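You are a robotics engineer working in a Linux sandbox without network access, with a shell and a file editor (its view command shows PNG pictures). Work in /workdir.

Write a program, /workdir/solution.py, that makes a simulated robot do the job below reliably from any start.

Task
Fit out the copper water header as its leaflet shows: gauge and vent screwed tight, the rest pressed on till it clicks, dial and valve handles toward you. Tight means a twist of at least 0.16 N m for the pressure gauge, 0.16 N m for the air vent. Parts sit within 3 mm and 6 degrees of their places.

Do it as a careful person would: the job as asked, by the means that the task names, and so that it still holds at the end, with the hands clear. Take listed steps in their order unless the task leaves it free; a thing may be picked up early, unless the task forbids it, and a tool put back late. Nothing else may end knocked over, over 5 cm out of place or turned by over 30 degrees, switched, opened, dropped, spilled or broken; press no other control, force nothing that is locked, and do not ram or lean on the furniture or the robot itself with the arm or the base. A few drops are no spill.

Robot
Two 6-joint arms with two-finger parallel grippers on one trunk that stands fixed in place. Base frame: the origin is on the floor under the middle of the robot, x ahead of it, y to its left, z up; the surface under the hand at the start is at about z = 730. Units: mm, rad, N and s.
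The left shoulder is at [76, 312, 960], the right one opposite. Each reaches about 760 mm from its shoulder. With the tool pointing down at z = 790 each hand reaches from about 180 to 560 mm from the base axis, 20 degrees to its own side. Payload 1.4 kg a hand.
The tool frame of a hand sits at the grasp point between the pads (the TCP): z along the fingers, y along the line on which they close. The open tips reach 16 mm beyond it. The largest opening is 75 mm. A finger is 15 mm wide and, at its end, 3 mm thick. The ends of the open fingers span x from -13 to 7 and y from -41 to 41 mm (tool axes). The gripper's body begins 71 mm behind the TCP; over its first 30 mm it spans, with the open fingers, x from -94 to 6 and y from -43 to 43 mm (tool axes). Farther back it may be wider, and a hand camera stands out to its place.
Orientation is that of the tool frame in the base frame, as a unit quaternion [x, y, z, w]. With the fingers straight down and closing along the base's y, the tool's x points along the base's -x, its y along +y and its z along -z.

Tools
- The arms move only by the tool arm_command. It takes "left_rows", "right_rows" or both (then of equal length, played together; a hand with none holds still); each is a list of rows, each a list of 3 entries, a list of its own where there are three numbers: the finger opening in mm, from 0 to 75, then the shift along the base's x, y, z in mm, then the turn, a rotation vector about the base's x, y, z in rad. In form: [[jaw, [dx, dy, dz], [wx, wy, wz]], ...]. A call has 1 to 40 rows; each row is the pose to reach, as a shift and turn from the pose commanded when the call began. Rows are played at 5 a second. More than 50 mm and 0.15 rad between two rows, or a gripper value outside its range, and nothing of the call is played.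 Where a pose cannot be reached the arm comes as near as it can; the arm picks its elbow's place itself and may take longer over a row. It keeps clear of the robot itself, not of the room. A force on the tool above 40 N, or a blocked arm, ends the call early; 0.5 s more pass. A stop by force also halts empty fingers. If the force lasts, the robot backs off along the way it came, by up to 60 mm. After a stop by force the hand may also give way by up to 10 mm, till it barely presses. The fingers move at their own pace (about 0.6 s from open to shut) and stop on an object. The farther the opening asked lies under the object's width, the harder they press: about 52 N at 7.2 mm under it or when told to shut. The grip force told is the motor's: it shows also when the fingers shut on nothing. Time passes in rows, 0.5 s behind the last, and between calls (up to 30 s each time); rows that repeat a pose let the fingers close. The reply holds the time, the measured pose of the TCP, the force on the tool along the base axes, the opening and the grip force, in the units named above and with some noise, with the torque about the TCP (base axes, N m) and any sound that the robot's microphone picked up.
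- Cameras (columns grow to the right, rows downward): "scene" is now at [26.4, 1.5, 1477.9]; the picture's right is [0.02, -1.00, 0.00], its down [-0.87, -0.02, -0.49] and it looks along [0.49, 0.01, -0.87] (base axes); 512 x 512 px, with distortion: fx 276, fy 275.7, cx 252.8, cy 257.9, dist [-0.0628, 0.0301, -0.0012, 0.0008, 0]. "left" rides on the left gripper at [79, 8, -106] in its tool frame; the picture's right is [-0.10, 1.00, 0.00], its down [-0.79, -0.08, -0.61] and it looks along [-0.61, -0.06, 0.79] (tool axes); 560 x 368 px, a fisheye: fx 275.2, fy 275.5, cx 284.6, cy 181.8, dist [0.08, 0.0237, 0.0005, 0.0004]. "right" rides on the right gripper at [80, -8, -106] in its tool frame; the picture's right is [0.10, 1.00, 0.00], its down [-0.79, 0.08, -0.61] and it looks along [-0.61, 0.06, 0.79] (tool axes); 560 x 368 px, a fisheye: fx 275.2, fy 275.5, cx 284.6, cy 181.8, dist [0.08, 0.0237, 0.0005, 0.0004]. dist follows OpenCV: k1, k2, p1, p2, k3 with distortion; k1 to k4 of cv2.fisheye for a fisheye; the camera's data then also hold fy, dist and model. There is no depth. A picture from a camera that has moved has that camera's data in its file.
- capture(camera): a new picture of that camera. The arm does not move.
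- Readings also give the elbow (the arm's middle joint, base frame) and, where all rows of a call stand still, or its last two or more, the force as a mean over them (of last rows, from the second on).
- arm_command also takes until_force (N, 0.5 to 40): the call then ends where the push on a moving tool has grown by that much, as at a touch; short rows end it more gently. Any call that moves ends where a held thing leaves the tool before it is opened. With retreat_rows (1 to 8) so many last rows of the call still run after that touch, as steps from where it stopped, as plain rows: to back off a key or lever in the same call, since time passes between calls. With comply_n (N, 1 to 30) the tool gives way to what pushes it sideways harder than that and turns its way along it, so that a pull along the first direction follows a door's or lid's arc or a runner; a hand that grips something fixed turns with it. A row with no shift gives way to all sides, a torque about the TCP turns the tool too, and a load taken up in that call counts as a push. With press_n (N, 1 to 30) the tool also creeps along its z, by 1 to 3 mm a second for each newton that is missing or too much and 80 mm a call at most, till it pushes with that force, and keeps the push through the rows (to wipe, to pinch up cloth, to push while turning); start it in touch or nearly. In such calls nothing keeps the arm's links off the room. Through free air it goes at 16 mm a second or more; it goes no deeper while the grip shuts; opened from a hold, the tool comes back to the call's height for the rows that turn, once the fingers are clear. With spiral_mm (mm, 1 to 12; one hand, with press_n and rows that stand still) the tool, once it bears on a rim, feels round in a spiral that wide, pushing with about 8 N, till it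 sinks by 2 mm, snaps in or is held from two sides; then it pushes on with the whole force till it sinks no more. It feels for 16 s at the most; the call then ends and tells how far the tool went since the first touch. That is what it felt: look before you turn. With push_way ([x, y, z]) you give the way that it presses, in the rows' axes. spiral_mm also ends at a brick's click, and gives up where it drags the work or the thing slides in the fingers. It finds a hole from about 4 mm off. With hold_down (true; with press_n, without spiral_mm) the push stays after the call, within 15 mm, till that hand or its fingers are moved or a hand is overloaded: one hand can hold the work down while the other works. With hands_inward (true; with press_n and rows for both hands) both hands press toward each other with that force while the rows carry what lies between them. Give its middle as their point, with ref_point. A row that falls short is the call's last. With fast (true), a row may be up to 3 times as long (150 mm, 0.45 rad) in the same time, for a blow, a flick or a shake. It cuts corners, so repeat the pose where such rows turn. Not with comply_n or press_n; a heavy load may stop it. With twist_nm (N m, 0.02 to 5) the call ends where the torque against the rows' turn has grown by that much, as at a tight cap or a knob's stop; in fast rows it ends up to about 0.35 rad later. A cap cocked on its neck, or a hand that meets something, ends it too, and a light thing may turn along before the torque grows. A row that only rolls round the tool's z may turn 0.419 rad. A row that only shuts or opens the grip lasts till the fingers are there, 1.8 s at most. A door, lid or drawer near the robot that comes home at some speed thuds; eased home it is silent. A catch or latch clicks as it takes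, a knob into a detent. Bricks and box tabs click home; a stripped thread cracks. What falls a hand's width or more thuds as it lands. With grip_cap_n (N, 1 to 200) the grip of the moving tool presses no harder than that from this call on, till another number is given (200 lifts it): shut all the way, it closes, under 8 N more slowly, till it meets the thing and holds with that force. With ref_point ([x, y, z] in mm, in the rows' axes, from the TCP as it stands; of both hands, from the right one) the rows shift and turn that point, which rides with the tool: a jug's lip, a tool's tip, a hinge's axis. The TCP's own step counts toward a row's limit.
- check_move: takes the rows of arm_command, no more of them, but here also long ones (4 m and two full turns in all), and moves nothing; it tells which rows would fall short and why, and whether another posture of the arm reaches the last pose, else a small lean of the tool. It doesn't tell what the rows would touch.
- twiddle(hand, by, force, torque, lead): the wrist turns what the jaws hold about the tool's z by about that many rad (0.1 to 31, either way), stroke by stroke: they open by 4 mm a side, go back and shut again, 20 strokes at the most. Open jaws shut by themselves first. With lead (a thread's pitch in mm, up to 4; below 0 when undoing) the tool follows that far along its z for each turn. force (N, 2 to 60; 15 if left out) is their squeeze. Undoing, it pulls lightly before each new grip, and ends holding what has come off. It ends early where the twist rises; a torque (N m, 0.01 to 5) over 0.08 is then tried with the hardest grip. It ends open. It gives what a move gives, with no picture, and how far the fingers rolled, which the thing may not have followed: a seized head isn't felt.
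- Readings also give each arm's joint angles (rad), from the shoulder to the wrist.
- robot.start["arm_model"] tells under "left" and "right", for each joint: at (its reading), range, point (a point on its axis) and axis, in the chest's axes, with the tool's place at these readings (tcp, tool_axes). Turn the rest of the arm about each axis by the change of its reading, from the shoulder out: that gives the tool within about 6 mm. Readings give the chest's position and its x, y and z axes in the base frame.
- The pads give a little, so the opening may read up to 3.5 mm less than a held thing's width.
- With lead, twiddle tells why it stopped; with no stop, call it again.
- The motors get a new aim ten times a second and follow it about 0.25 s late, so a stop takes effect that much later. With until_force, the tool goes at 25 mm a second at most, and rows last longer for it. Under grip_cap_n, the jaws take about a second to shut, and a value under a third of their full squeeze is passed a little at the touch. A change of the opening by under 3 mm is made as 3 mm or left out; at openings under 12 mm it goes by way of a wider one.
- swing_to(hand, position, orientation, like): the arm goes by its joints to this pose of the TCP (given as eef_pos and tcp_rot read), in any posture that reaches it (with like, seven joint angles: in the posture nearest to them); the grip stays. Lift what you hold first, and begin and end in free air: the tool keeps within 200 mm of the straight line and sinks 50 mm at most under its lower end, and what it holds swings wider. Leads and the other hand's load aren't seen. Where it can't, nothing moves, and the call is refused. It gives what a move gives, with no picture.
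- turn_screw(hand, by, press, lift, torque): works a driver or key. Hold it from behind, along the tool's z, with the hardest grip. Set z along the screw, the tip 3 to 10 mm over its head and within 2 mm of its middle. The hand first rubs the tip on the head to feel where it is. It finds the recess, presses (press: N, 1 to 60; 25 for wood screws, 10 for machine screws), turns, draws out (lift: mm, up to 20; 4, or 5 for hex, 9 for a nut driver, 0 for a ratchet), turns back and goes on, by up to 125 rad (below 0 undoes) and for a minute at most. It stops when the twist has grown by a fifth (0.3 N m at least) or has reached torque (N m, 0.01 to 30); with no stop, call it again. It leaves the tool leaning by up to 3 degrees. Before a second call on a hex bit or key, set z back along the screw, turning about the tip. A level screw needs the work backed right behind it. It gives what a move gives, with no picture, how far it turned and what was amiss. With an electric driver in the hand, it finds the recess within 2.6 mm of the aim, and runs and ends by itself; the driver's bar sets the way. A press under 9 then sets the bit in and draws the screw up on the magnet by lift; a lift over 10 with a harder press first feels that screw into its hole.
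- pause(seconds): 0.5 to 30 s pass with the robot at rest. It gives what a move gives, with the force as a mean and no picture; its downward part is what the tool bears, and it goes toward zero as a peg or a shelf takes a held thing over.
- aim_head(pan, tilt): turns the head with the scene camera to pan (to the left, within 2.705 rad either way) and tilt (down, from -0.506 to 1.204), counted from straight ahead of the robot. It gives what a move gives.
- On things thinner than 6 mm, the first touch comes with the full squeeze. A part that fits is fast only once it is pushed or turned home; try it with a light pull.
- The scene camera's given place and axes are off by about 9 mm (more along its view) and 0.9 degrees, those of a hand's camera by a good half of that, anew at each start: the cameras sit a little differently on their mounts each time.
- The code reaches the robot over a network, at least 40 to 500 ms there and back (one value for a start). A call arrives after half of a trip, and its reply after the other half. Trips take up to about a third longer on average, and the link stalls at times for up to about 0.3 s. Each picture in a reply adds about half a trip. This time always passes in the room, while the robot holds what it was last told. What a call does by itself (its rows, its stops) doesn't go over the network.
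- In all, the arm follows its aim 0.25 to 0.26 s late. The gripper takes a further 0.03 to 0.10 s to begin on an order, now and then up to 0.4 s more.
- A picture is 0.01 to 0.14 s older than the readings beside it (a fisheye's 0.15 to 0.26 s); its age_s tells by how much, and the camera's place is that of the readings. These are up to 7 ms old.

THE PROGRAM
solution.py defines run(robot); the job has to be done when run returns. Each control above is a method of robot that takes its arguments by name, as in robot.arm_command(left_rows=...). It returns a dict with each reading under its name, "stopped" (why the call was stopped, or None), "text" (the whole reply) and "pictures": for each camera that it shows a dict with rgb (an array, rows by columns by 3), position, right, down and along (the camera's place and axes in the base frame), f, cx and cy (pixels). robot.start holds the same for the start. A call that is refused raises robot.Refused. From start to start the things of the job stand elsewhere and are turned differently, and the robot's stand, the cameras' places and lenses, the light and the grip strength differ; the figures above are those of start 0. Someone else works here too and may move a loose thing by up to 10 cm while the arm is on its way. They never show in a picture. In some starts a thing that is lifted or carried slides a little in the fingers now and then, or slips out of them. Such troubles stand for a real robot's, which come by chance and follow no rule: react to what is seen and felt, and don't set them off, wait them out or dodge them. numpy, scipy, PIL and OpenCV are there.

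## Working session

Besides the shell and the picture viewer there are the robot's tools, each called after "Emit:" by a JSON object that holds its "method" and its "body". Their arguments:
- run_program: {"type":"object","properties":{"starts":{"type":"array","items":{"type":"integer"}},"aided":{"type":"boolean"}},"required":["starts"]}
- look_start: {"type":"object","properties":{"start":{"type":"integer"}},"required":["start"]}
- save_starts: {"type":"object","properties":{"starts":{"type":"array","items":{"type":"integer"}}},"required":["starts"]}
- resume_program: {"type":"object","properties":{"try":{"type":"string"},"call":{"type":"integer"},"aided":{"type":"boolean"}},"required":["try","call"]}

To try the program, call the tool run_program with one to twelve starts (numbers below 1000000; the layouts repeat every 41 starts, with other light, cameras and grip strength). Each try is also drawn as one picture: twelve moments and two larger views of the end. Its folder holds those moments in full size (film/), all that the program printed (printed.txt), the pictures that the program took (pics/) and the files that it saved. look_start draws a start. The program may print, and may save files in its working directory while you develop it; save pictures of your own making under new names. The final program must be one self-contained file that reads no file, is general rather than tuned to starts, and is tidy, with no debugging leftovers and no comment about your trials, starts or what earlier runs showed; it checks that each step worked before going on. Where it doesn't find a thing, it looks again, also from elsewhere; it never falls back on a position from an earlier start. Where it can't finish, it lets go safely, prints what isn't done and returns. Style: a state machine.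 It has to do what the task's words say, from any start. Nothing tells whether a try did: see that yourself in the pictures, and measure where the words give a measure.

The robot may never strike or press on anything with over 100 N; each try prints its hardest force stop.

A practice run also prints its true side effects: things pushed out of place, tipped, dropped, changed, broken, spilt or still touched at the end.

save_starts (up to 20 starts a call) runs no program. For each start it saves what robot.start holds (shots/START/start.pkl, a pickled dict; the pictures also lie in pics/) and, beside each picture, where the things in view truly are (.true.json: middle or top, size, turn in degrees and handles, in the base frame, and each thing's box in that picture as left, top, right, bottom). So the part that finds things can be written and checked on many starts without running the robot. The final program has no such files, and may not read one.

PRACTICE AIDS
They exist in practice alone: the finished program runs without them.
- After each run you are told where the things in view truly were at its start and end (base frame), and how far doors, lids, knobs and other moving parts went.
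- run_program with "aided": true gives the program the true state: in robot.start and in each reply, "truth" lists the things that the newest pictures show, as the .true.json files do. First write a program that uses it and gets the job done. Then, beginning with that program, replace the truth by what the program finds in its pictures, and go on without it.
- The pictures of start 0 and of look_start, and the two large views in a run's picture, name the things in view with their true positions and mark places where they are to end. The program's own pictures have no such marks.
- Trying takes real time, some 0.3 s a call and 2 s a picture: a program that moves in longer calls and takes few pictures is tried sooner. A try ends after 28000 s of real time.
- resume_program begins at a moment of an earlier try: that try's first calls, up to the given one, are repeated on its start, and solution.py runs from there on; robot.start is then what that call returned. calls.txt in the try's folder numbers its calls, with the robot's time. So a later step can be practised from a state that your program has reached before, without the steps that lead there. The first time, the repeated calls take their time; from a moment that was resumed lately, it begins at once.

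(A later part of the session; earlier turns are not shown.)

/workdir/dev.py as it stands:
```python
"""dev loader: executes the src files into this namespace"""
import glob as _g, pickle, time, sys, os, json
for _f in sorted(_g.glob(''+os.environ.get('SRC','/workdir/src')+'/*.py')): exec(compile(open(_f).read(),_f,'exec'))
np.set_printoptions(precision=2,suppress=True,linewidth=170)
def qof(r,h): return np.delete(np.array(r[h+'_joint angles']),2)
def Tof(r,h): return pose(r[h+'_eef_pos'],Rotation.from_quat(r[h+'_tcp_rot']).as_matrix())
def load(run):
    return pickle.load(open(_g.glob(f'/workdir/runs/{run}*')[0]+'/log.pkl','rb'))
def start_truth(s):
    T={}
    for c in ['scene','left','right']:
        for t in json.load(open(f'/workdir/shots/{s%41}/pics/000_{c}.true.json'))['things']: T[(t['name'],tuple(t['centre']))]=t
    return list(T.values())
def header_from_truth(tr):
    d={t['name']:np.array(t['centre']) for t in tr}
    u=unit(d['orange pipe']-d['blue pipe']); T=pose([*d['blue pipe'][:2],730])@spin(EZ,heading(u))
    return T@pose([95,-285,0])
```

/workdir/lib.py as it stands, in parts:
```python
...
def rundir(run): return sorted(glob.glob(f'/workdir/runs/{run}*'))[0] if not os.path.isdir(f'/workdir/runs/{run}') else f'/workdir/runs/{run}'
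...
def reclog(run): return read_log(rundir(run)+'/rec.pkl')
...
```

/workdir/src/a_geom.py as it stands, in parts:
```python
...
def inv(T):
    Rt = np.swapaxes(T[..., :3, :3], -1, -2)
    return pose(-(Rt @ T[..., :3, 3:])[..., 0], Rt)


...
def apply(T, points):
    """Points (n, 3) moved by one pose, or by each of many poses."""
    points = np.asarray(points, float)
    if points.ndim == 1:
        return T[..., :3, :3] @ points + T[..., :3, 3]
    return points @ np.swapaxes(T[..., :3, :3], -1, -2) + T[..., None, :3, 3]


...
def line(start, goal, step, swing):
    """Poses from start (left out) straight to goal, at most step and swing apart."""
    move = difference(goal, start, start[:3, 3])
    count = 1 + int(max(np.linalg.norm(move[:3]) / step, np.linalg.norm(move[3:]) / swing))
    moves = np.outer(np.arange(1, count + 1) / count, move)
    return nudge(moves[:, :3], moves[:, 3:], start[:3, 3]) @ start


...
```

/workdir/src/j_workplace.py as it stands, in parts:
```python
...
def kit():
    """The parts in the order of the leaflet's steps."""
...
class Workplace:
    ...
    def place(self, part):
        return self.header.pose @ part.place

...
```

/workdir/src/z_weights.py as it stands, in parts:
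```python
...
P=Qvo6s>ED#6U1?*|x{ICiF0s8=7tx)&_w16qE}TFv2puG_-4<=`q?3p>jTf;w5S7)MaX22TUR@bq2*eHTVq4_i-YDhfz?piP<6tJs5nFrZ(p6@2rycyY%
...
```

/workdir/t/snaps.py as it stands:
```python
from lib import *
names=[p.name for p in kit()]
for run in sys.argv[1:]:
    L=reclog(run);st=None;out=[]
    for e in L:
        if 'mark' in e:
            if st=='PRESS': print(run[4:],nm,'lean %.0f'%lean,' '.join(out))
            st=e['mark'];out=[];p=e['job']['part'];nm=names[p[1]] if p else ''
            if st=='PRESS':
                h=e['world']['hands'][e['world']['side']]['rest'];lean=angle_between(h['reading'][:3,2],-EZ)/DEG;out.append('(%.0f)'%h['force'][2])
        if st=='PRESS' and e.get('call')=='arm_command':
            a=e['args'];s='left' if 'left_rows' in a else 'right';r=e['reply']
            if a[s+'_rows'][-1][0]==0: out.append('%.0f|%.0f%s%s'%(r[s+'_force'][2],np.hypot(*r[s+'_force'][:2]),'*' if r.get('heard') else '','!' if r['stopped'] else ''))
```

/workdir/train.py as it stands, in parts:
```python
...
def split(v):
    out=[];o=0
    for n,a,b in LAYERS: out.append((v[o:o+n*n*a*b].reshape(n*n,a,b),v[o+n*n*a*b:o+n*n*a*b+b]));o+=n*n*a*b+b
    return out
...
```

View /workdir/v/a.png

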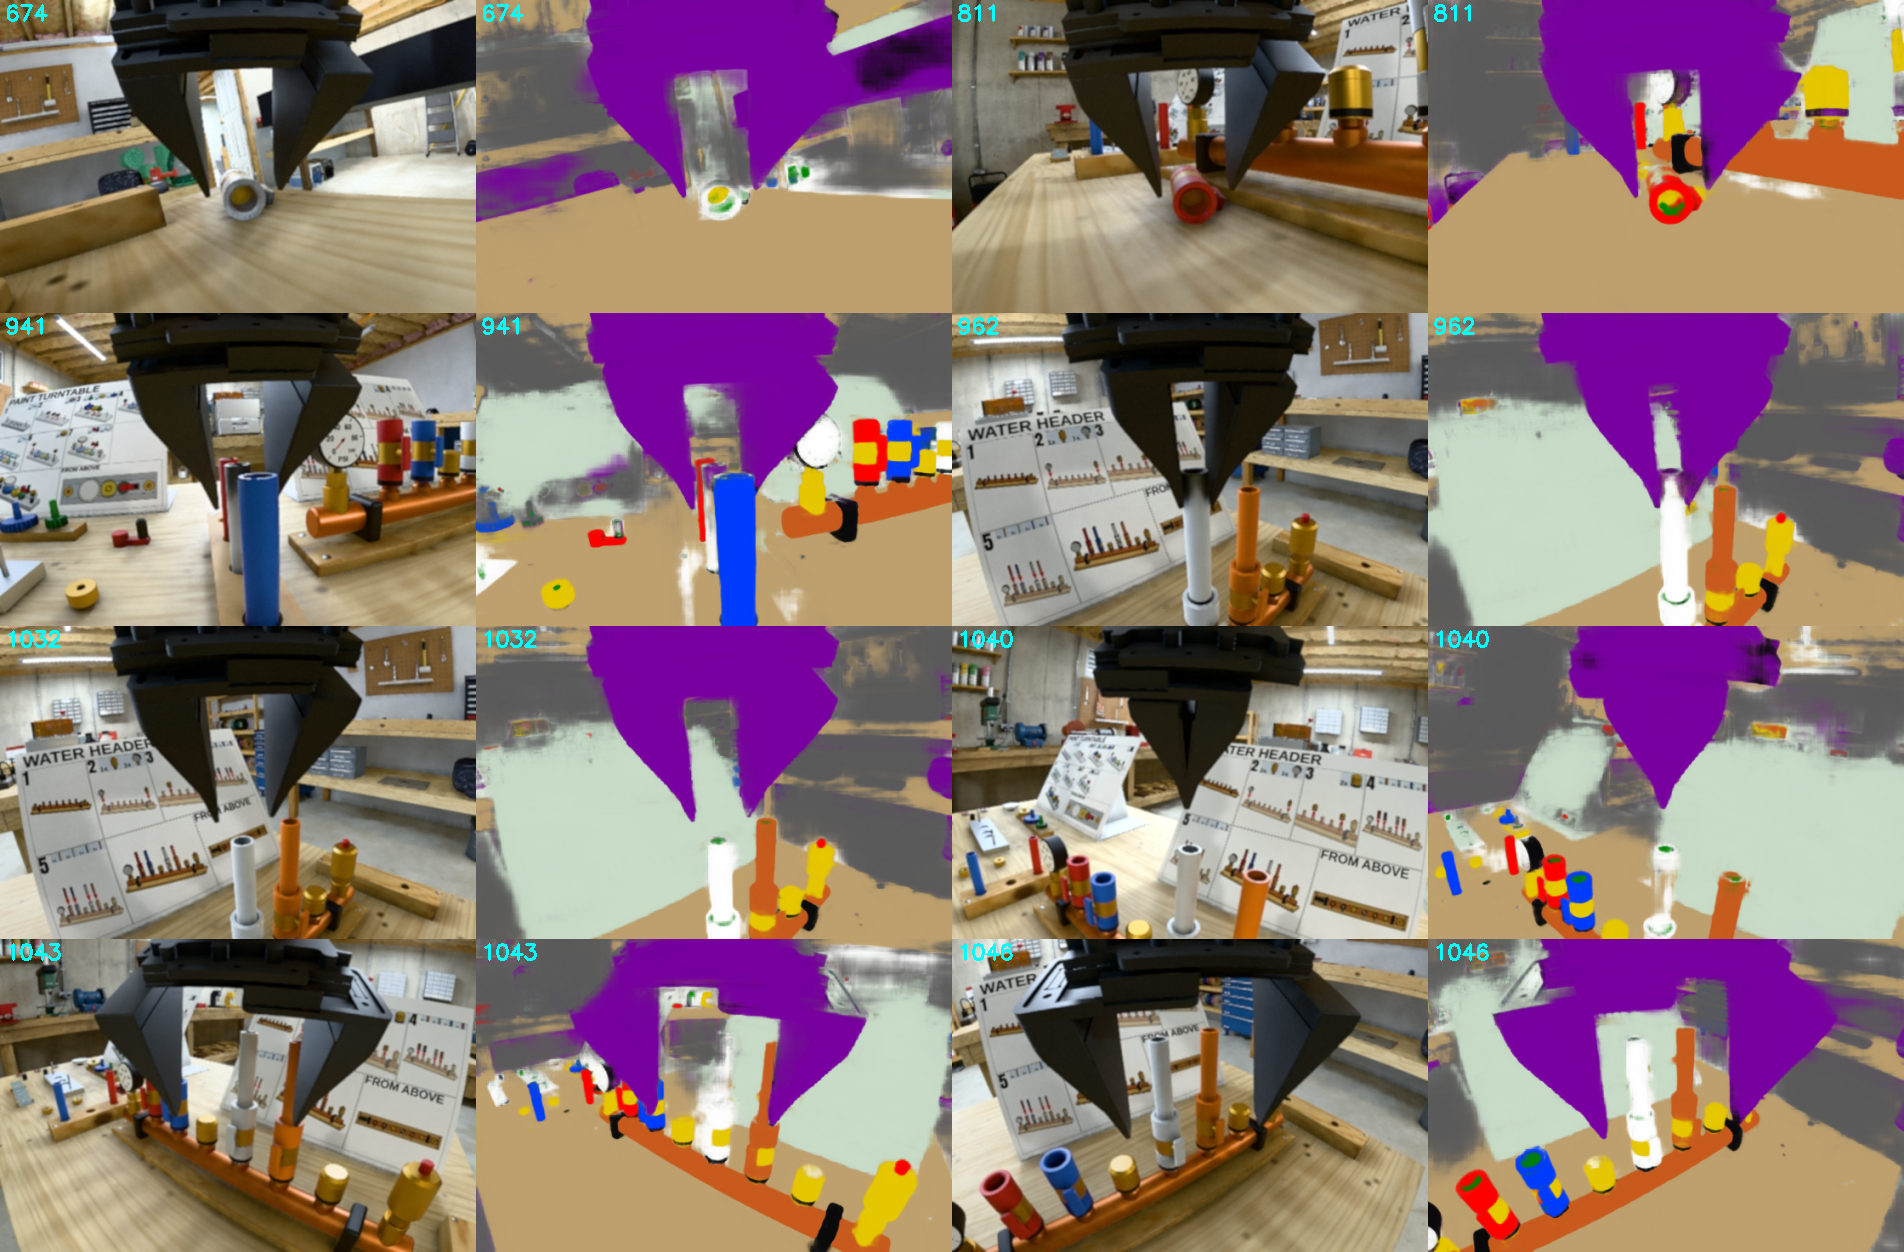

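```bash
cd /workdir && cat lab2.py; cat train.py | head -120; ls data | wc -l; du -sh data; df -h /workdir | tail -1
```

```text
"""lab2.py RUN... : label the hand pictures of aided runs -> data/RUN_n.npy"""
from mklab import *
def key(t): return (t['name'],tuple(t['centre']),t['tilt'],t['yaw'])
def midof(t): return np.array([5,0,32.] if 'valve' in t['name'] else [0,0,t['size'][2]/2])
def cands(t):
    c=np.array(t['centre']);Fix=spin(EZ,-np.pi/2)
    if t['tilt']==0: return (pose(c)@spin(EZ,t['yaw']*DEG)@Fix@pose(-midof(t)))[None]
    ro=np.arange(0,360,3.)*DEG;R=spin(EY,t['tilt']*DEG)@spin(EZ,ro);R=spin(EZ,t['yaw']*DEG-heading(R[:,:3,0]))@R
    if t['tilt']>75 and t['tilt']<105:
        a,r=grid(circle(60),circle(24 if t['name'].split()[-1] in('valve','gauge') else 1));R=np.vstack([R,spin(EZ,a)@spin(EY,t['tilt']*DEG)@spin(EZ,r)])
    return pose(c)@R@Fix@pose(-midof(t))
class NV(View):
    def __init__(s,p,T,riders):
        s.lens=Lens(p);s.pose=T;s.riders=riders;S=material_shares(p['rgb']).astype(np.int16);hs=(hsv_shares(p['rgb'])*255).astype(np.int16)
        S[...,BLACK]+=S[...,ROBOT];S[...,ROBOT]=0;S[...,WHITE]=np.maximum(S[...,WHITE],hs[...,WHITE]*.6);s.shares=np.clip(S,0,255).astype(np.uint8);s.expect([])
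def good(v,scene,th):
    _,_,px,n,lb=v.contour(scene,[th]);o,w=v.edges(px,n,lb,2);k=w>.3
    return ((np.abs(o[k])<.8).sum()+1)/(k.sum()+2),k.sum(),len(px)
def main(run,show_=False):
    rd=rundir(run);name=os.path.basename(rd);st=int(rd.split('start')[1]);L=reclog(run);H=header_from_truth(start_truth(st));K=[k for k in looks(L) if k['view'] is not None and k['side']!='scene']
    known={};fits={};prev=None;t0=time.time();n=0;ims=[];bad=0
    for t in start_truth(st):
        if is_part(t): known[t['name'],sum(k[0]==t['name'] for k in known)]=t
    for k in K:
        tr=[t for t in k['e']['reply'].get('truth') or [] if is_part(t)];used=set()
        for t in sorted(tr,key=lambda t:min([np.linalg.norm(np.array(t['centre'])-u['centre']) for kk,u in known.items() if kk[0]==t['name']]+[1e9])):
            ks=[kk for kk in known if kk[0]==t['name'] and kk not in used]
            kk=min(ks,key=lambda kk:np.linalg.norm(np.array(t['centre'])-known[kk]['centre'])) if ks else (t['name'],1);known[kk]=t;used.add(kk)
        S=k['after'];D=H@inv(S['header']);C=D@k['view'];h=S['hands'][k['side']];hr=h['rest']
        sig=(C,hr['width'],h['part'])
        if prev and prev[2]==sig[2] and abs(prev[1]-sig[1])<4 and np.linalg.norm(prev[0][:3,3]-C[:3,3])<9 and np.linalg.norm(rotvec_of(inv(prev[0])@C))<4*DEG: continue
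        prev=sig
        if only and not only[0]<=k['n']<=only[1]: continue
        p=pic_of(k['e']);v=RawView(p,C,spread_of(1.5,.5*DEG),h['fingers'][0][:3,3]);v.riders=[Thing(finger_shape(round(hr['width'],1)),h['fingers'][0])]
        m=np.zeros(p['rgb'].shape[:2],np.uint8);m[275:,100:460]=1;v.mask=m;nv=None
        hdr=Thing(HEADER,H,FIRM);things=[];info=[]
        for kk,t in known.items():
            if not v.lens.inside(v.pixels(np.array(t['centre'],float)),-90) or np.linalg.norm(t['centre']-v.eye)>900: continue
            shape=shape_of(t['name']);f=fits.get(key(t));dist=np.linalg.norm(t['centre']-v.eye)
            if f and (f[1]>.7 and f[2]<1.6*dist or kk not in used): T=f[0];new=False
            else:
                T=cands(t);new=True
                own=[D@d['pose'] for d in S['parts'] if d['pose'] is not None and t['name'] in d['name']]
                own=[P for P in own if np.linalg.norm(apply(P,midof(t))-t['centre'])<3 and abs(angle_between(P[:3,2],EZ)/DEG-t['tilt'])<3]
                if len(T)>1:
                    nv=nv or NV(p,C,v.riders);T=np.vstack([T,*[P[None] for P in own+([f[0]] if f else [])]]);s=nv.match(shape,T,3.5,1);s[len(s)-len(own)-bool(f):]*=1.03 if len(own)+bool(f) else 1;T=T[s.argmax()]
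                else: T=T[0]
            th=Thing(shape,T,spread_of(.8,(1 if t['tilt']==0 else 3)*DEG) if new else spread_of(.3,.5*DEG));things.append(th);info.append((kk,t,new,dist))
        scene=[hdr,Thing(TIMBER,H)]+things
        near=[th for th,i in zip(things,info) if i[0] in used and (i[2] or i[3]<260)]
        refine([v],scene,[v]+near,(4,3,2,2))
        g=good(v,scene,hdr);gs=[good(v,scene,th) for th in things]
        tot=sum(a[0]*a[1] for a in gs+[g])/(sum(a[1] for a in gs+[g])+1)
        if g[1]>60 and g[0]<.55 or tot<.55: bad+=1;print(' skip',k['n'],'%.2f %.2f'%(g[0],tot));continue
        for th,(kk,t,new,dist),a in zip(things,info,gs):
            if new and a[1]>25 and a[0]>fits.get(key(t),(0,0,0))[1]-.1: fits[key(t)]=(th.pose,a[0],dist)
        lab=labels(p['rgb'],v,scene,H,D@S['leaflet'],[(s,S['hands'][s]['rest']['q']) for s in SIGN],k['side'],things)
        for th,(kk,t,new,dist),a in zip(things,info,gs):
            if a[1]>15 and a[0]<.55 or kk not in used and dist<400:
                q=np.vstack([v.pixels(apply(th.pose,th.shape.surface(6)[0]))]).astype(np.int32);mm=np.zeros(m.shape,np.uint8);cv2.fillConvexPoly(mm,cv2.convexHull(np.clip(q,-500,1500)),1)
                lab[(cv2.dilate(mm,np.ones((15,15)))>0)&((lab[...,0]!=ROBOT)|(a[0]<.55))]=(ANY,ANY,255)
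        d=np.dstack([p['rgb'],lab]);n+=1
        if show_: ims.append(show(d)[::-1,::-1])
        else: np.save(f'data/{name}_{k["n"]}.npy',d)
    print(name,n,'of',len(K),'bad',bad,'%.0fs'%(time.time()-t0),flush=True)
    if show_: montage(ims[:8],2,'l',False)
only=None
if sys.argv[1]=='show': only=int(sys.argv[3]),int(sys.argv[4]);main(sys.argv[2],True)
else:
    for r in sys.argv[1:]: main(r)
"""train.py MINUTES LR PROCS [init.pkl] out.pkl : hogwild training of the U-Net"""
from mklab import *
from scipy.linalg.blas import sgemm
import multiprocessing as mp
LAYERS=[(3,3,12),(2,12,24),(3,24,24),(2,24,32),(3,32,32),(2,32,32),(3,32,32),(2,32,32),(3,32,32),(3,32,32),(3,32,32),(3,32,24),(3,24,12),(3,12,16),(1,16,11)];SK={10:6,11:4,12:2,13:0};LAST=14
f32=np.float32;C=128;SET=np.zeros((20,11),f32)
for i,s in enumerate(SETS): SET[i,s]=1
sizes=[(n*n*a*b,b) for n,a,b in LAYERS];NP=sum(a+b for a,b in sizes)
def split(v):
    out=[];o=0
    for n,a,b in LAYERS: out.append((v[o:o+n*n*a*b].reshape(n*n,a,b),v[o+n*n*a*b:o+n*n*a*b+b]));o+=n*n*a*b+b
    return out
def conv(x,W,b):
    h,w,c=x.shape;n=len(W)
    if n==1: return (x.reshape(-1,c)@W[0]+b).reshape(h,w,-1),x
    if n==4: x=x.reshape(h//2,2,w//2,2,c).transpose(0,2,1,3,4).reshape(-1,4*c);return (x@W.reshape(4*c,-1)+b).reshape(h//2,w//2,-1),x
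    p=np.zeros((h+3,w+2,c),f32);p[1:h+1,1:w+1]=x;p=p.reshape(-1,c);M=h*(w+2);y=np.empty((M,len(b)),f32);y[:]=b
    for k in range(9): o=k//3*(w+2)+k%3;sgemm(1,W[k].T,p[o:o+M].T,1,y.T,overwrite_c=1)
    return y.reshape(h,w+2,-1)[:,:w],p
def back(d,W,p,gW,gb,need=True):
    h,w,c=d.shape;n=len(W)
    if n!=9:
        d=d.reshape(-1,c);gb+=np.ones(len(d),f32)@d;gW+=(p.reshape(len(d),-1).T@d).reshape(gW.shape);e=d@W.reshape(-1,c).T
        return e.reshape(h,w,-1) if n==1 else e.reshape(h,w,2,2,-1).transpose(0,2,1,3,4).reshape(2*h,2*w,-1)
    D=np.zeros((h,w+2,c),f32);D[:,:w]=d;D=D.reshape(-1,c);M=len(D);gb+=np.ones(M,f32)@D;e=np.zeros_like(p) if need else None
    for k in range(9):
        o=k//3*(w+2)+k%3;gW[k]+=p[o:o+M].T@D
        if need: sgemm(1,W[k].T,D.T,1,e[o:o+M].T,trans_a=1,overwrite_c=1)
    if need: return e.reshape(h+3,w+2,-1)[1:h+1,1:w+1]
def up(x): return x.repeat(2,0).repeat(2,1)
def dn(d): d=d[::2]+d[1::2];return d[:,::2]+d[:,1::2]
def step(P,G,x,lab,wt):
    A=[];K=[]
    for i,(W,b) in enumerate(P):
        if i in SK: x=up(x)+A[SK[i]]
        y,p=conv(x,W,b);x=np.maximum(y,0) if i<LAST else y;A.append(x);K.append(p)
    z=np.ascontiguousarray(x.reshape(-1,11).T);e=np.exp(z-z.max(0));e+=1e-20;p=e/e.sum(0);l=lab.reshape(-1,3);f=l[:,2]/f32(255);wt=wt.ravel()
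    a=p*SET.T[:,l[:,0]];sa=a.sum(0)+1e-20;d=p-a*(f/sa);loss=-f*np.log(sa);k=np.flatnonzero(f<1)
    a=p[:,k]*SET.T[:,l[k,1]];sa=a.sum(0)+1e-20;d[:,k]-=a*((1-f[k])/sa);loss[k]-=(1-f[k])*np.log(sa)-(1-f[k])*np.log(1-f[k])-f[k]*np.log(f[k])
    d=np.ascontiguousarray((d*wt).T).reshape(x.shape);S={}
    for i in range(LAST,-1,-1):
        if i in S: d=d+S[i]
        if i<LAST: d=d*(A[i]>0)
        d=back(d,P[i][0],K[i],*G[i],i>0)
        if i in SK: S[SK[i]]=d;d=dn(d)
    return loss@wt
def index(files):
    cache='data/index.pkl';I=pickle.load(open(cache,'rb')) if os.path.exists(cache) else {};rng=np.random.default_rng(0)
    for f in files:
        if f not in I:
            m=np.load(f)[...,3];I[f]={}
            for c in range(13):
                q=np.argwhere(m==c)
                if len(q)>8: I[f][c]=(len(q),q[rng.integers(len(q),size=24)].astype(np.int16))
    pickle.dump(I,open(cache,'wb'));return I
CW=np.array([.07,.06,.05,.08,.12,.15,.14,.06,.05,.17,.04,.01,.005]);CW/=CW.sum()
def work(rank,buf,minutes,lr,files,I,out):
    rng=np.random.default_rng(rank+int(time.time()));v=np.frombuffer(buf,f32);P=split(v);g=np.zeros(NP,f32);G=split(g);m=0*g;s=0*g;t0=time.time();n=0;L=[];last=t0;ema=v.copy()
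    pool={c:[f for f in files if c in I[f]] for c in range(13)};cum={c:np.cumsum([I[f][c][0]**.25 for f in pool[c]]) for c in pool}
    border=np.zeros((C,C),f32);border[6:-6,6:-6]=1/C**2/5;ker=np.ones((5,5),np.uint8)
    while (u:=(time.time()-t0)/60/minutes)<1:
        g[:]=0;l=0
        for _ in range(5):
            c=rng.choice(13,p=CW)
            if not pool[c]: c=BRASS
            f=pool[c][np.searchsorted(cum[c],rng.random()*cum[c][-1])];D=np.load(f,mmap_mode='r');q=I[f][c][1][rng.integers(24)]+rng.integers(-44,45,2)-C//2
            q=np.clip(q,-8,np.array(D.shape[:2])-C+8);lo=np.maximum(-q,0);hi=np.maximum(q+C-D.shape[:2],0);d=np.array(D[q[0]+lo[0]:q[0]+C,q[1]+lo[1]:q[1]+C])
            if lo.any() or hi.any(): d=np.pad(d,((lo[0],hi[0]),(lo[1],hi[1]),(0,0)),'edge')
            d=np.rot90(d,rng.integers(4));d=d[::-1] if rng.random()<.5 else d;x=d[...,:3].astype(f32)/255;lab=np.ascontiguousarray(d[...,3:])
            if rng.random()<.85:
                if rng.random()<.3: x=cv2.GaussianBlur(x,(0,0),rng.uniform(.4,.9))
                grey=x@np.full((3,3),1/3,f32);x=np.maximum(grey+(x-grey)*f32(np.exp(rng.normal()*.08)),0)
                x=(x*2)**f32(np.exp(rng.normal()*.1))*np.exp(rng.normal()*.18+rng.normal()*.04*np.array([1,0,-1.3])+rng.normal(size=3)*.02).astype(f32)/2
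                if rng.random()<.4: x=x+rng.standard_normal(x.shape,f32)*f32(rng.uniform(.003,.022))
            kit=np.where((lab[...,0]>=ROBOT)&(lab[...,0]<13),lab[...,0],0).astype(np.uint8);edge=cv2.dilate(kit,ker)!=cv2.erode(kit,ker)
            l+=step(P,G,features(np.clip(x,0,1)*255),lab,border*(1+2*edge+(kit>ROBOT)).astype(f32))
        n+=1;L.append(l);nrm=np.linalg.norm(g);avg=nrm if n==1 else .98*avg+.02*min(nrm,2*avg);g*=min(1,2*avg/nrm)
        m+=.1*(g-m);s+=.005*(g*g-s);a=lr*min(n/150,1)*min(1,(1-u)/.7+.01);v-=f32(a)*(m/(np.sqrt(s/(1-.995**n))+1e-8)+.01*v)
        if rank==0 and time.time()-last>120: print(n,'%.2f %.4f'%(u,np.mean(L)),flush=True);L=[];last=time.time();pickle.dump(v.copy(),open(out,'wb'))
def export(v,path='src/z_weights.py'):
    b=b''
    for W,bias in split(v): sc=(np.abs(W).max((0,1))/55+1e-9).astype(f32);b+=sc.tobytes()+bias.astype(f32).tobytes()+np.rint(W/sc).astype(np.int8).tobytes()
    t=base64.b85encode(zlib.compress(b,9)).decode()
    open(path,'w').write('# The weights of material_shares: for each layer its scales, its biases and its 8-bit steps.\nWEIGHTS = """\n'+'\n'.join(t[i:i+118] for i in range(0,len(t),118))+'\n"""\n')
if __name__=='__main__':
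    minutes,lr,procs=float(sys.argv[1]),float(sys.argv[2]),int(sys.argv[3]);out=sys.argv[-1]
    files=[f for f in sorted(glob.glob('data/*.npy')) if not os.environ.get('HOLD') or os.environ['HOLD'] not in f];I=index(files);buf=mp.RawArray('f',NP);v=np.frombuffer(buf,f32);rng=np.random.default_rng(0)
    if len(sys.argv)>5:
        w=pickle.load(open(sys.argv[4],'rb'))
        if len(w)<NP:
            a=sum(x+y for x,y in sizes[:7]);b=sum(x+y for x,y in sizes[:10]);v[:a]=w[:a];v[b:]=w[a:]
            for i,(W,bb) in enumerate(split(v)):
                if 7<=i<10: W[:]=rng.normal(size=W.shape)*np.sqrt(2/W.shape[0]/W.shape[1])*(.1 if i==9 else 1);bb[:]=.02
        else: v[:]=w
    else:
        for i,(W,b) in enumerate(split(v)): W[:]=rng.normal(size=W.shape)*np.sqrt((2 if i<8 else 1)/W.shape[0]/W.shape[1]);b[:]=.02
    print(NP,len(files),flush=True);ps=[mp.Process(target=work,args=(r,buf,minutes,lr,files,I,out)) for r in range(procs)]
    for p in ps: p.start()
    for p in ps: p.join()
    pickle.dump(v.copy(),open(out,'wb'))
2185
2.6G	data
/dev/vda        252G  8.4G   73G  11% /
```

```bash
cd /workdir && cat > t/vt.py <<'E'
"""vt.py RUN... : true lean of seated valves and pipes as it changes"""
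from lib import *
for run in sys.argv[1:]:
    st=int(rundir(run).split('start')[1]);L=reclog(run);H=header_from_truth(start_truth(st));P={p.name:p for p in kit()};out={};state=''
    for e in L:
        if 'mark' in e: state=e['mark'];cur=e['job']['part'];name=kit()[cur[1]].name if cur else ''
        if e.get('call')=='arm_command' and e['reply'].get('heard') and name and name.split()[-1] in('valve','pipe'): out.setdefault(name.split()[0],[]).append('*%s%d*'%(name.split()[1][0],e['n']))
        if e.get('call')=='capture':
            for t in e['reply'].get('truth') or []:
                p=P.get(t['name'])
                if p is None or p.kind.name not in('valve','pipe'): continue
                d=apply(inv(H),t['centre'])-apply(p.place,[5,0,32] if p.kind.name=='valve' else [0,0,45])
                if np.linalg.norm(d)<5:
                    s='%s(%d,%d)t%d'%(p.kind.name[0],round(d[0]),round(d[1]),t['tilt']);o=out.setdefault(p.name.split()[0],[]);last=[x for x in o if x[0]==s[0]]
                    if not last or last[-1].split('@')[0]!=s: o.append(s+'@%d%s'%(e['n'],state[:2]))
    for k,v in out.items(): print(run[9:],k,' '.join(v))
E
./py t/vt.py 039_start83 039_start51 039_start59 039_start45
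```

```text
83 orange *v552* v(0,0)t1@556PR *p789* v(1,0)t2@795PR p(3,0)t2@795PR
83 white *v633* v(0,0)t0@637PR v(1,0)t2@815SE *p851* v(0,0)t0@857PR p(0,0)t0@857PR
83 blue *v671* v(0,0)t1@675PR v(1,0)t2@884SE v(0,0)t0@914SE v(0,0)t2@931SE v(1,0)t2@950SE v(0,0)t0@990SE v(1,1)t2@1006SE v(0,0)t1@1040SE v(0,0)t2@1061SE v(1,0)t2@1072SE v(0,0)t0@1105SE *p1145* v(1,0)t2@1151PR p(3,1)t2@1151PR
83 red *v731* v(-1,0)t1@735PR *p1180* v(0,0)t1@1186PR p(1,-1)t1@1186PR
51 orange *v488* v(0,0)t1@492PR v(1,0)t1@494PR *p698* v(1,0)t2@704PR p(2,-2)t2@704PR
51 white *v549* v(0,0)t1@553PR *p753* v(0,1)t1@759PR p(0,2)t1@759PR
51 blue *v599* v(0,0)t0@603PR *p789* v(0,0)t1@795PR p(-1,0)t1@795PR
51 red *v665* v(0,0)t0@669PR *p820* v(0,0)t1@826PR p(-2,1)t1@826PR
59 orange *v478* v(1,0)t1@482PR *p752* v(0,0)t1@758PR p(1,0)t1@758PR
59 white *v554* v(1,0)t2@558PR *p783* v(0,0)t0@789PR p(0,0)t0@789PR
59 red *v623* v(0,0)t1@627PR v(1,0)t2@946SE *p962* v(0,0)t0@967PR p(1,0)t0@967PR
59 blue *v695* v(0,0)t1@699PR v(1,0)t2@816SE v(0,0)t0@840SE v(0,0)t1@858SE v(1,0)t2@879SE v(1,0)t1@898SE *p915* v(1,0)t2@921PR p(2,-1)t2@921PR
45 orange *v658* v(0,0)t0@662PR v(1,0)t2@903SE *p931* v(0,0)t1@937PR p(-2,1)t1@937PR
45 white *v728* v(0,0)t0@732PR v(1,-1)t2@973SE v(1,0)t2@992SE v(0,0)t0@1032PR p(0,0)t0@1032PR
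45 blue *v782* v(0,0)t1@786PR *p1152* v(1,0)t2@1158PR p(2,-1)t2@1158PR
45 red *v867* v(0,0)t1@871PR *p1184* v(0,0)t0@1190PR p(0,0)t0@1190PR
```

```bash
cd /workdir && (nohup ./py lab2.py 039_start45 039_start59 039_start81 039_start64 039_start70 039_start83 039_start51 039_start62 038_start0 > lab2c.txt 2>&1 &) ; cat > t/so.py <<'E'
"""so.py RUN... : attempts of SET_ON: estimated offset of the foot at the last look, and how deep it went"""
from lib import *
for run in sys.argv[1:]:
    st=int(rundir(run).split('start')[1]);L=reclog(run);H=header_from_truth(start_truth(st));P=kit();state='';rows=[];line={}
    for e in L:
        if 'mark' in e:
            state=e['mark'];cur=e['job']['part']
        if not cur or state!='SET_ON': continue
        p=P[cur[1]]
        if p.kind.threaded: continue
        if 'view' in e and e.get('caller')=='bring':
            S=e['world'];T=inv(S['header'])@S['parts'][cur[1]]['pose'];off=T[:3,3]-p.place[:3,3];z0=S['hands'][e['side']]['rest']['reading'][2,3];new=True;k=0
        if e.get('call')=='arm_command' and 'off' in dir():
            a=e['args'];sd='left' if 'left_rows' in a else 'right';rw=a[sd+'_rows'];r=e['reply']
            if len(rw)==2 and -4<rw[-1][1][2]<-3.3:
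                k+=1
                if k==2: line.setdefault(p.name,[]).append(None)
                if k>=2: line[p.name][-1]='(%.1f,%.1f)h%.0f/F%.0f'%(off[0],off[1],off[2]+r[sd+'_eef_pos'][2]-z0+.35*r[sd+'_force'][2],r[sd+'_force'][2])
    for k,v in line.items():
        if 'pipe' in k or len(v)>1: print(run[9:],k,' '.join(v))
E
./py t/so.py 039_start45 039_start59 039_start81 039_start64 039_start70 039_start83 039_start51 039_start62; ./py t/snaps.py 039_start45 039_start59 039_start81 039_start64 039_start70 039_start83 039_start51 039_start62 | cut -c1-250
```

```text
start45 outer stop cap lean 32 (8) 9|2 13|4 16|2 19|3 23|0* 13|5 2|2 -5|5
start45 inner stop cap lean 32 (7) 11|2 16|3 20|1* 13|1 4|1 -4|4
start45 orange valve lean 39 (8) 10|3 17|1 16|3* 9|3 1|0 1|3
start45 white valve lean 40 (7) 8|2 11|2 14|2 18|2 21|2 21|3* 13|4 0|2 -3|3
start45 blue valve lean 32 (7) 9|2 11|3 13|0 12|1 18|1* 9|3 0|3 -2|2
start45 red valve lean 24 (7) 9|0 11|1 13|1 17|2 15|2* 6|4 3|1 -2|5
start45 orange pipe lean 49 (8) 12|4 16|0 20|1 23|1* 22|5 3|3 -4|3
start45 white pipe lean 40 (9) 11|2 16|2 20|1 23|2 18|0 -1|5 -0|4
start45 blue pipe lean 39 (9) 10|3 15|3 18|2 22|1* 14|1 -2|5 -5|0
start45 red pipe lean 39 (9) 13|1 18|1* 11|2 5|1 1|1
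start59 outer stop cap lean 13 (14) 20|2 26|1* 14|3 1|7 3|5
start59 inner stop cap lean 20 (11) 15|1 21|0* 9|6 2|3 -1|6
start59 orange valve lean 11 (9) 12|1 17|1 17|1 22|3* 11|2 2|3 -0|3
start59 white valve lean 21 (7) 13|1 18|1 16|2* 9|2 3|1 1|3
start59 red valve lean 32 (7) 9|3 13|2 14|1 19|2* 12|1 4|4 -2|3
start59 blue valve lean 30 (10) 14|2 18|1 19|1* 12|1 1|2 0|2
start59 orange pipe lean 28 (13) 15|1 20|2 22|1 27|2* 22|3 -2|6 1|1
start59 white pipe lean 43 (12) 16|0 21|3 30|4* 22|4 9|4 -4|2
start59 blue pipe lean 40 (7) 13|1 18|1* 14|0 4|3 -3|4
start59 red pipe lean 39 (13) 16|2 22|0 24|1 22|4* -0|3 2|3
start81 outer stop cap lean 20 (11) 16|2 21|1 24|0 26|1* 20|6 -1|4 2|4
start81 inner stop cap lean 23 (8) 13|3 18|3 24|2* 16|1 3|6 2|6
start81 orange valve lean 22 (8) 12|1 16|1 18|2 23|2 26|1* 13|4 1|7 0|3
start81 white valve lean 38 (9) 11|1 15|2 15|2* 7|3 6|5 0|4
start81 blue valve lean 30 (11) 16|1 14|2* 8|2 4|3 -1|7
start81 red valve lean 23 (8) 14|2 19|0 18|3* 9|3 2|5 -1|3
start81 orange pipe lean 45 (7) 11|2 16|2 21|0* 16|5 8|2 -2|5
start81 white pipe lean 37 (9) 11|2 16|2 20|0 25|2* 19|3 -2|3 -1|3
start81 blue pipe lean 31 (9) 13|0 20|1 24|2* 18|1 0|0 -0|2
start81 red pipe lean 31 (8) 11|2 15|2 19|0* 11|3 0|3 -0|2
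start64 outer stop cap lean 48 (8) 12|2 18|0 24|1 25|7 2|4* 1|3
start64 inner stop cap lean 19 (7) 14|3 20|2 24|1* 12|2 1|2 1|4
start64 orange valve lean 18 (7) 7|2 10|2 15|1 18|1 21|1 21|2* 8|2 -0|5 0|2
start64 white valve lean 19 (8) 7|3 13|3 16|1 20|1 20|2 24|3* 12|2 1|2 -2|1
start64 blue valve lean 18 (11) 16|1 22|1 26|3 30|2 40|3 38|4 38|3 38|4 38|2 37|3 37|3 38|2 38|3 36|1 37|2 36|2 38|3 38|2 21|2 -1|3 0|1
start64 blue valve lean 19 (0) 14|2 21|1 26|2 31|1 17|3! 4|1 0|2 1|2
start64 blue valve lean 19 (2) 11|3 19|2 24|2 27|1 36|3 17|2! 5|1 -0|3 -0|2
start64 blue valve lean 25 (1) 11|1 16|1 24|0 32|1 20|4! -0|1 2|2 -1|4
start64 blue valve lean 35 (2) 14|1 22|1 27|1 24|3 4|4 2|2
start64 blue valve lean 16 (0) 12|2 21|1 25|1 32|1 18|1! 4|2 2|4 -1|2
start64 blue valve lean 26 (1) 13|2 21|1 24|2 36|0 20|5! 0|1 0|1 -2|2
start64 blue valve lean 26 (-0) 12|3 18|2 22|1 26|0 21|1 1|5 -0|2
start64 blue valve lean 28 (2) 12|2 17|1 22|2 25|1 21|2 -0|2 -0|3
start64 blue valve lean 22 (-1) 14|2 22|2 27|2 33|3 17|2! 3|4 0|4 1|2
start64 red valve lean 22 (10) 15|3 20|1 26|3 29|1 19|2! 2|2 3|0 -1|1
start64 red valve lean 16 (0) 14|1 17|1 23|1 26|3 32|2 18|3! 5|0 4|1 0|0
start64 red valve lean 27 (2) 16|1 23|1 31|3 20|6! 3|3 3|5 -1|1
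start64 red valve lean 27 (-0) 16|1 20|1 24|2 35|1 20|4! 0|0 -0|1 -0|1
start64 red valve lean 15 (-0) 15|2 20|1 25|0 26|3 37|2 37|0 37|1 37|1 38|1 37|1 38|1 38|1 38|0 38|1 38|0 38|1 39|1 35|2 23|1 -1|2 0|1
start64 red valve lean 33 (0) 10|3 14|2 20|1 25|3 30|4 22|1 2|6 2|7
start64 red valve lean 24 (0) 12|1 18|1 23|0 25|1 34|3 18|2! 1|1 2|2 -1|0
start64 red valve lean 27 (2) 14|2 20|2 26|1 34|2 26|1 3|3 -0|4
start64 red valve lean 33 (0) 19|3 23|1 37|3 19|7! 2|3 5|1 0|2
start64 orange pipe lean 26 (9) 11|3 15|2 18|1 22|2* 11|2 -1|4 -0|0
start64 white pipe lean 28 (8) 14|1 19|1* 10|3 6|3 -3|6
start70 outer stop cap lean 16 (9) 12|2 15|1 19|1 22|1 23|1* 13|3 1|1 0|1
start70 inner stop cap lean 25 (8) 14|0 19|2 24|3* 14|2 2|2 -0|1
start70 orange valve lean 18 (7) 8|0 13|1 12|2 16|1* 10|3 2|2 2|0
start70 white valve lean 19 (10) 12|2 14|2 17|2 21|0 20|1 26|2* 12|5 0|4 3|6
start70 blue valve lean 26 (7) 5|2 11|4 15|3 18|1 21|1 21|0* 12|3 2|3 2|7
start70 red valve lean 34 (8) 12|3 16|2 18|1 22|3* 14|2 4|2 -2|2
start70 orange pipe lean 25 (15) 15|2 20|1* 10|2 -4|2 -2|4
start70 white pipe lean 38 (9) 13|1 20|1* 12|1 4|4 -1|1
start70 blue pipe lean 40 (11) 14|1 18|0 23|2* 18|2 -0|2 0|1
start70 red pipe lean 40 (10) 16|1 23|1* 17|3 5|5 2|2
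start83 outer stop cap lean 23 (10) 12|4* 2|1 2|2 1|2
start83 inner stop cap lean 23 (8) 12|4 16|3 20|2* 10|3 2|2 -2|4
start83 orange valve lean 24 (8) 7|0 13|1 16|2 21|2 21|1 25|2* 14|3 -2|4 1|4
start83 white valve lean 32 (11) 14|1 19|0 21|0 25|1* 18|3 2|1 0|5
start83 blue valve lean 41 (8) 6|3 12|3 15|2 18|1 18|2 24|3* 17|2 0|2 -5|2
start83 red valve lean 47 (7) 8|1 11|3 15|2 17|1 19|1 17|4* 12|2 -0|4 -1|4
start83 orange pipe lean 32 (9) 15|1 20|1 23|1* 23|7 3|6 2|4
start83 white pipe lean 47 (8) 10|1 15|1 21|1* 16|3 1|3 1|2
start83 blue pipe lean 39 (7) 9|1 12|3 17|1* 12|0 1|4 -0|0
start83 red pipe lean 43 (12) 19|0 22|1* 20|6 7|3 0|1
start51 outer stop cap lean 16 (10) 4|4 3|2 -1|3
start51 inner stop cap lean 16 (10) 14|1 19|1* 9|2 2|5 0|7
start51 orange valve lean 16 (9) 12|1 15|2 16|1 18|2* 8|1 3|0 -0|5 -2|3
start51 white valve lean 24 (10) 15|1 20|1 19|1 26|1* 20|4 -1|1 2|2
start51 blue valve lean 22 (8) 10|2 13|3 18|1 21|0 22|1* 12|2 2|4 0|4
start51 red valve lean 14 (9) 11|2 14|3 16|2 20|2 18|1 23|2* 8|1 -1|3 -2|3
start51 orange pipe lean 42 (10) 18|4 24|0* 23|7 6|6 2|3
start51 white pipe lean 24 (14) 18|1 22|0* 13|3 1|1 -0|5
start51 blue pipe lean 27 (8) 9|1 14|1 19|0 21|2* 12|3 3|1 -2|1
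start51 red pipe lean 29 (10) 14|1 18|1 23|1* 14|1 -4|1 3|4
start62 outer stop cap lean 15 (7) 11|1 14|1* 3|2 -0|2 0|4
start62 inner stop cap lean 15 (8) 12|1* 3|3 6|1 -8|4
start62 orange valve lean 14 (10) 11|1 14|1 17|1 13|1 21|2* -1|1 6|1 -11|1
start62 white valve lean 23 (18) 20|2 19|1 20|4*! -6|6 12|4 -18|2
start62 blue valve lean 13 (12) 14|1 14|2 18|4* 2|0 3|2 -6|1
start62 red valve lean 21 (16) 16|1 20|1* 7|1 2|1 -2|1
start62 orange pipe lean 23 (11) 15|1 20|2 27|0* 16|3 -7|1 4|5
start62 white pipe lean 23 (8) 12|1 19|1 21|1 34|3* 19|1 -6|1 5|2
start62 blue pipe lean 22 (15) 18|1* 4|2 1|1 -2|1
start62 red pipe lean 23 (13) 20|2 22|0 29|2* 21|1 -5|2 5|3Traceback (most recent call last):
  File "/workdir/t/so.py", line 8, in <module>
    if not cur or state!='SET_ON': continue
           ^^^
NameError: name 'cur' is not defined. Did you mean: 'chr'?
```

```bash
cd /workdir && sed -i "s/state='';rows=\[\]/state='';cur=None;rows=[]/" t/so.py && ./py t/so.py 039_start45 039_start59 039_start81 039_start64 039_start70 039_start83 039_start51 039_start62
```

```text
45 orange pipe (0.1,1.0)h23/F10 (2.7,-1.3)h23/F11 (-1.7,1.8)h3/F8
45 white pipe (0.1,0.5)h21/F10 (1.6,-0.7)h1/F7 (-1.1,2.0)h24/F7 (1.0,1.4)h3/F9
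45 blue pipe (0.2,-0.1)h1/F9
45 red pipe (-0.8,-0.6)h0/F9
59 orange pipe (0.0,-0.7)h6/F13
59 white pipe (-0.8,0.2)h4/F12
59 blue pipe (0.8,0.8)h23/F11 (1.6,-1.8)h22/F8 (-2.5,1.0)h2/F3 (0.6,2.2)h24/F7 (-1.1,-0.9)h24/F8 (4.1,-2.1)h24/F7 (-4.5,2.8)h25/F10 (-0.8,0.5)h5/F7
59 red pipe (0.6,-0.7)h22/F10 (1.8,-0.7)h2/F13
81 orange pipe (0.5,0.1)h22/F7 (0.8,-1.4)h21/F10 (-1.8,0.9)h2/F7 (0.8,0.7)h22/F8 (-1.6,-2.5)h22/F8 (2.2,-2.8)h22/F11 (-3.5,3.8)h0/F4 (0.0,0.1)h22/F8 (0.5,-1.5)h22/F10 (-1.7,0.8)h2/F7
81 white pipe (0.5,0.7)h1/F9
81 blue pipe (-0.5,-0.5)h3/F9
81 red pipe (0.1,1.0)h3/F8
64 orange pipe (-0.3,0.6)h22/F11 (1.0,-2.5)h23/F7 (-1.6,1.8)h3/F9
64 white pipe (-0.3,-1.0)h2/F8
70 orange pipe (0.5,0.5)h25/F10 (2.5,0.4)h26/F8 (-3.0,-0.0)h5/F15
70 white pipe (-0.3,-0.4)h3/F9
70 blue pipe (-0.1,-0.3)h3/F11
70 red pipe (0.7,0.5)h3/F10
83 orange pipe (-0.0,0.1)h5/F9
83 white pipe (1.0,-0.2)h23/F10 (2.9,-0.6)h22/F10 (-1.8,0.4)h2/F8
83 blue pipe (0.2,-0.0)h19/F10 (1.4,0.7)h20/F8 (-2.5,-1.6)h-2/F2 (-0.7,2.6)h19/F10 (0.6,-2.8)h20/F9 (4.6,1.9)h19/F8 (-4.0,-2.0)h0/F2 (-0.3,0.0)h20/F7 (2.0,0.6)h19/F8 (-2.2,-1.8)h-1/F4 (-0.4,3.0)h19/F8 (1.5,-1.4)h19/F8 (4.1,1.1)h19/F8 (-3.2,-1.2)h-2/F3 (-0.2,0.2)h3/F7
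83 red pipe (-1.0,0.6)h2/F12
51 orange pipe (-0.4,1.0)h2/F10
51 white pipe (-0.4,0.4)h24/F7 (-0.3,1.2)h4/F14
51 blue pipe (-0.5,-0.2)h2/F8
51 red pipe (0.1,1.0)h1/F10
62 orange valve (0.7,0.7)h26/F-0 (2.1,-0.4)h26/F-1 (-2.6,0.3)h13/F10
62 orange pipe (0.0,0.6)h26/F12 (2.1,0.2)h25/F7 (-1.1,-0.2)h6/F11
62 white pipe (-0.1,-0.2)h4/F8
62 blue pipe (-0.0,-0.2)h4/F15
62 red pipe (-0.8,-0.2)h4/F13
```

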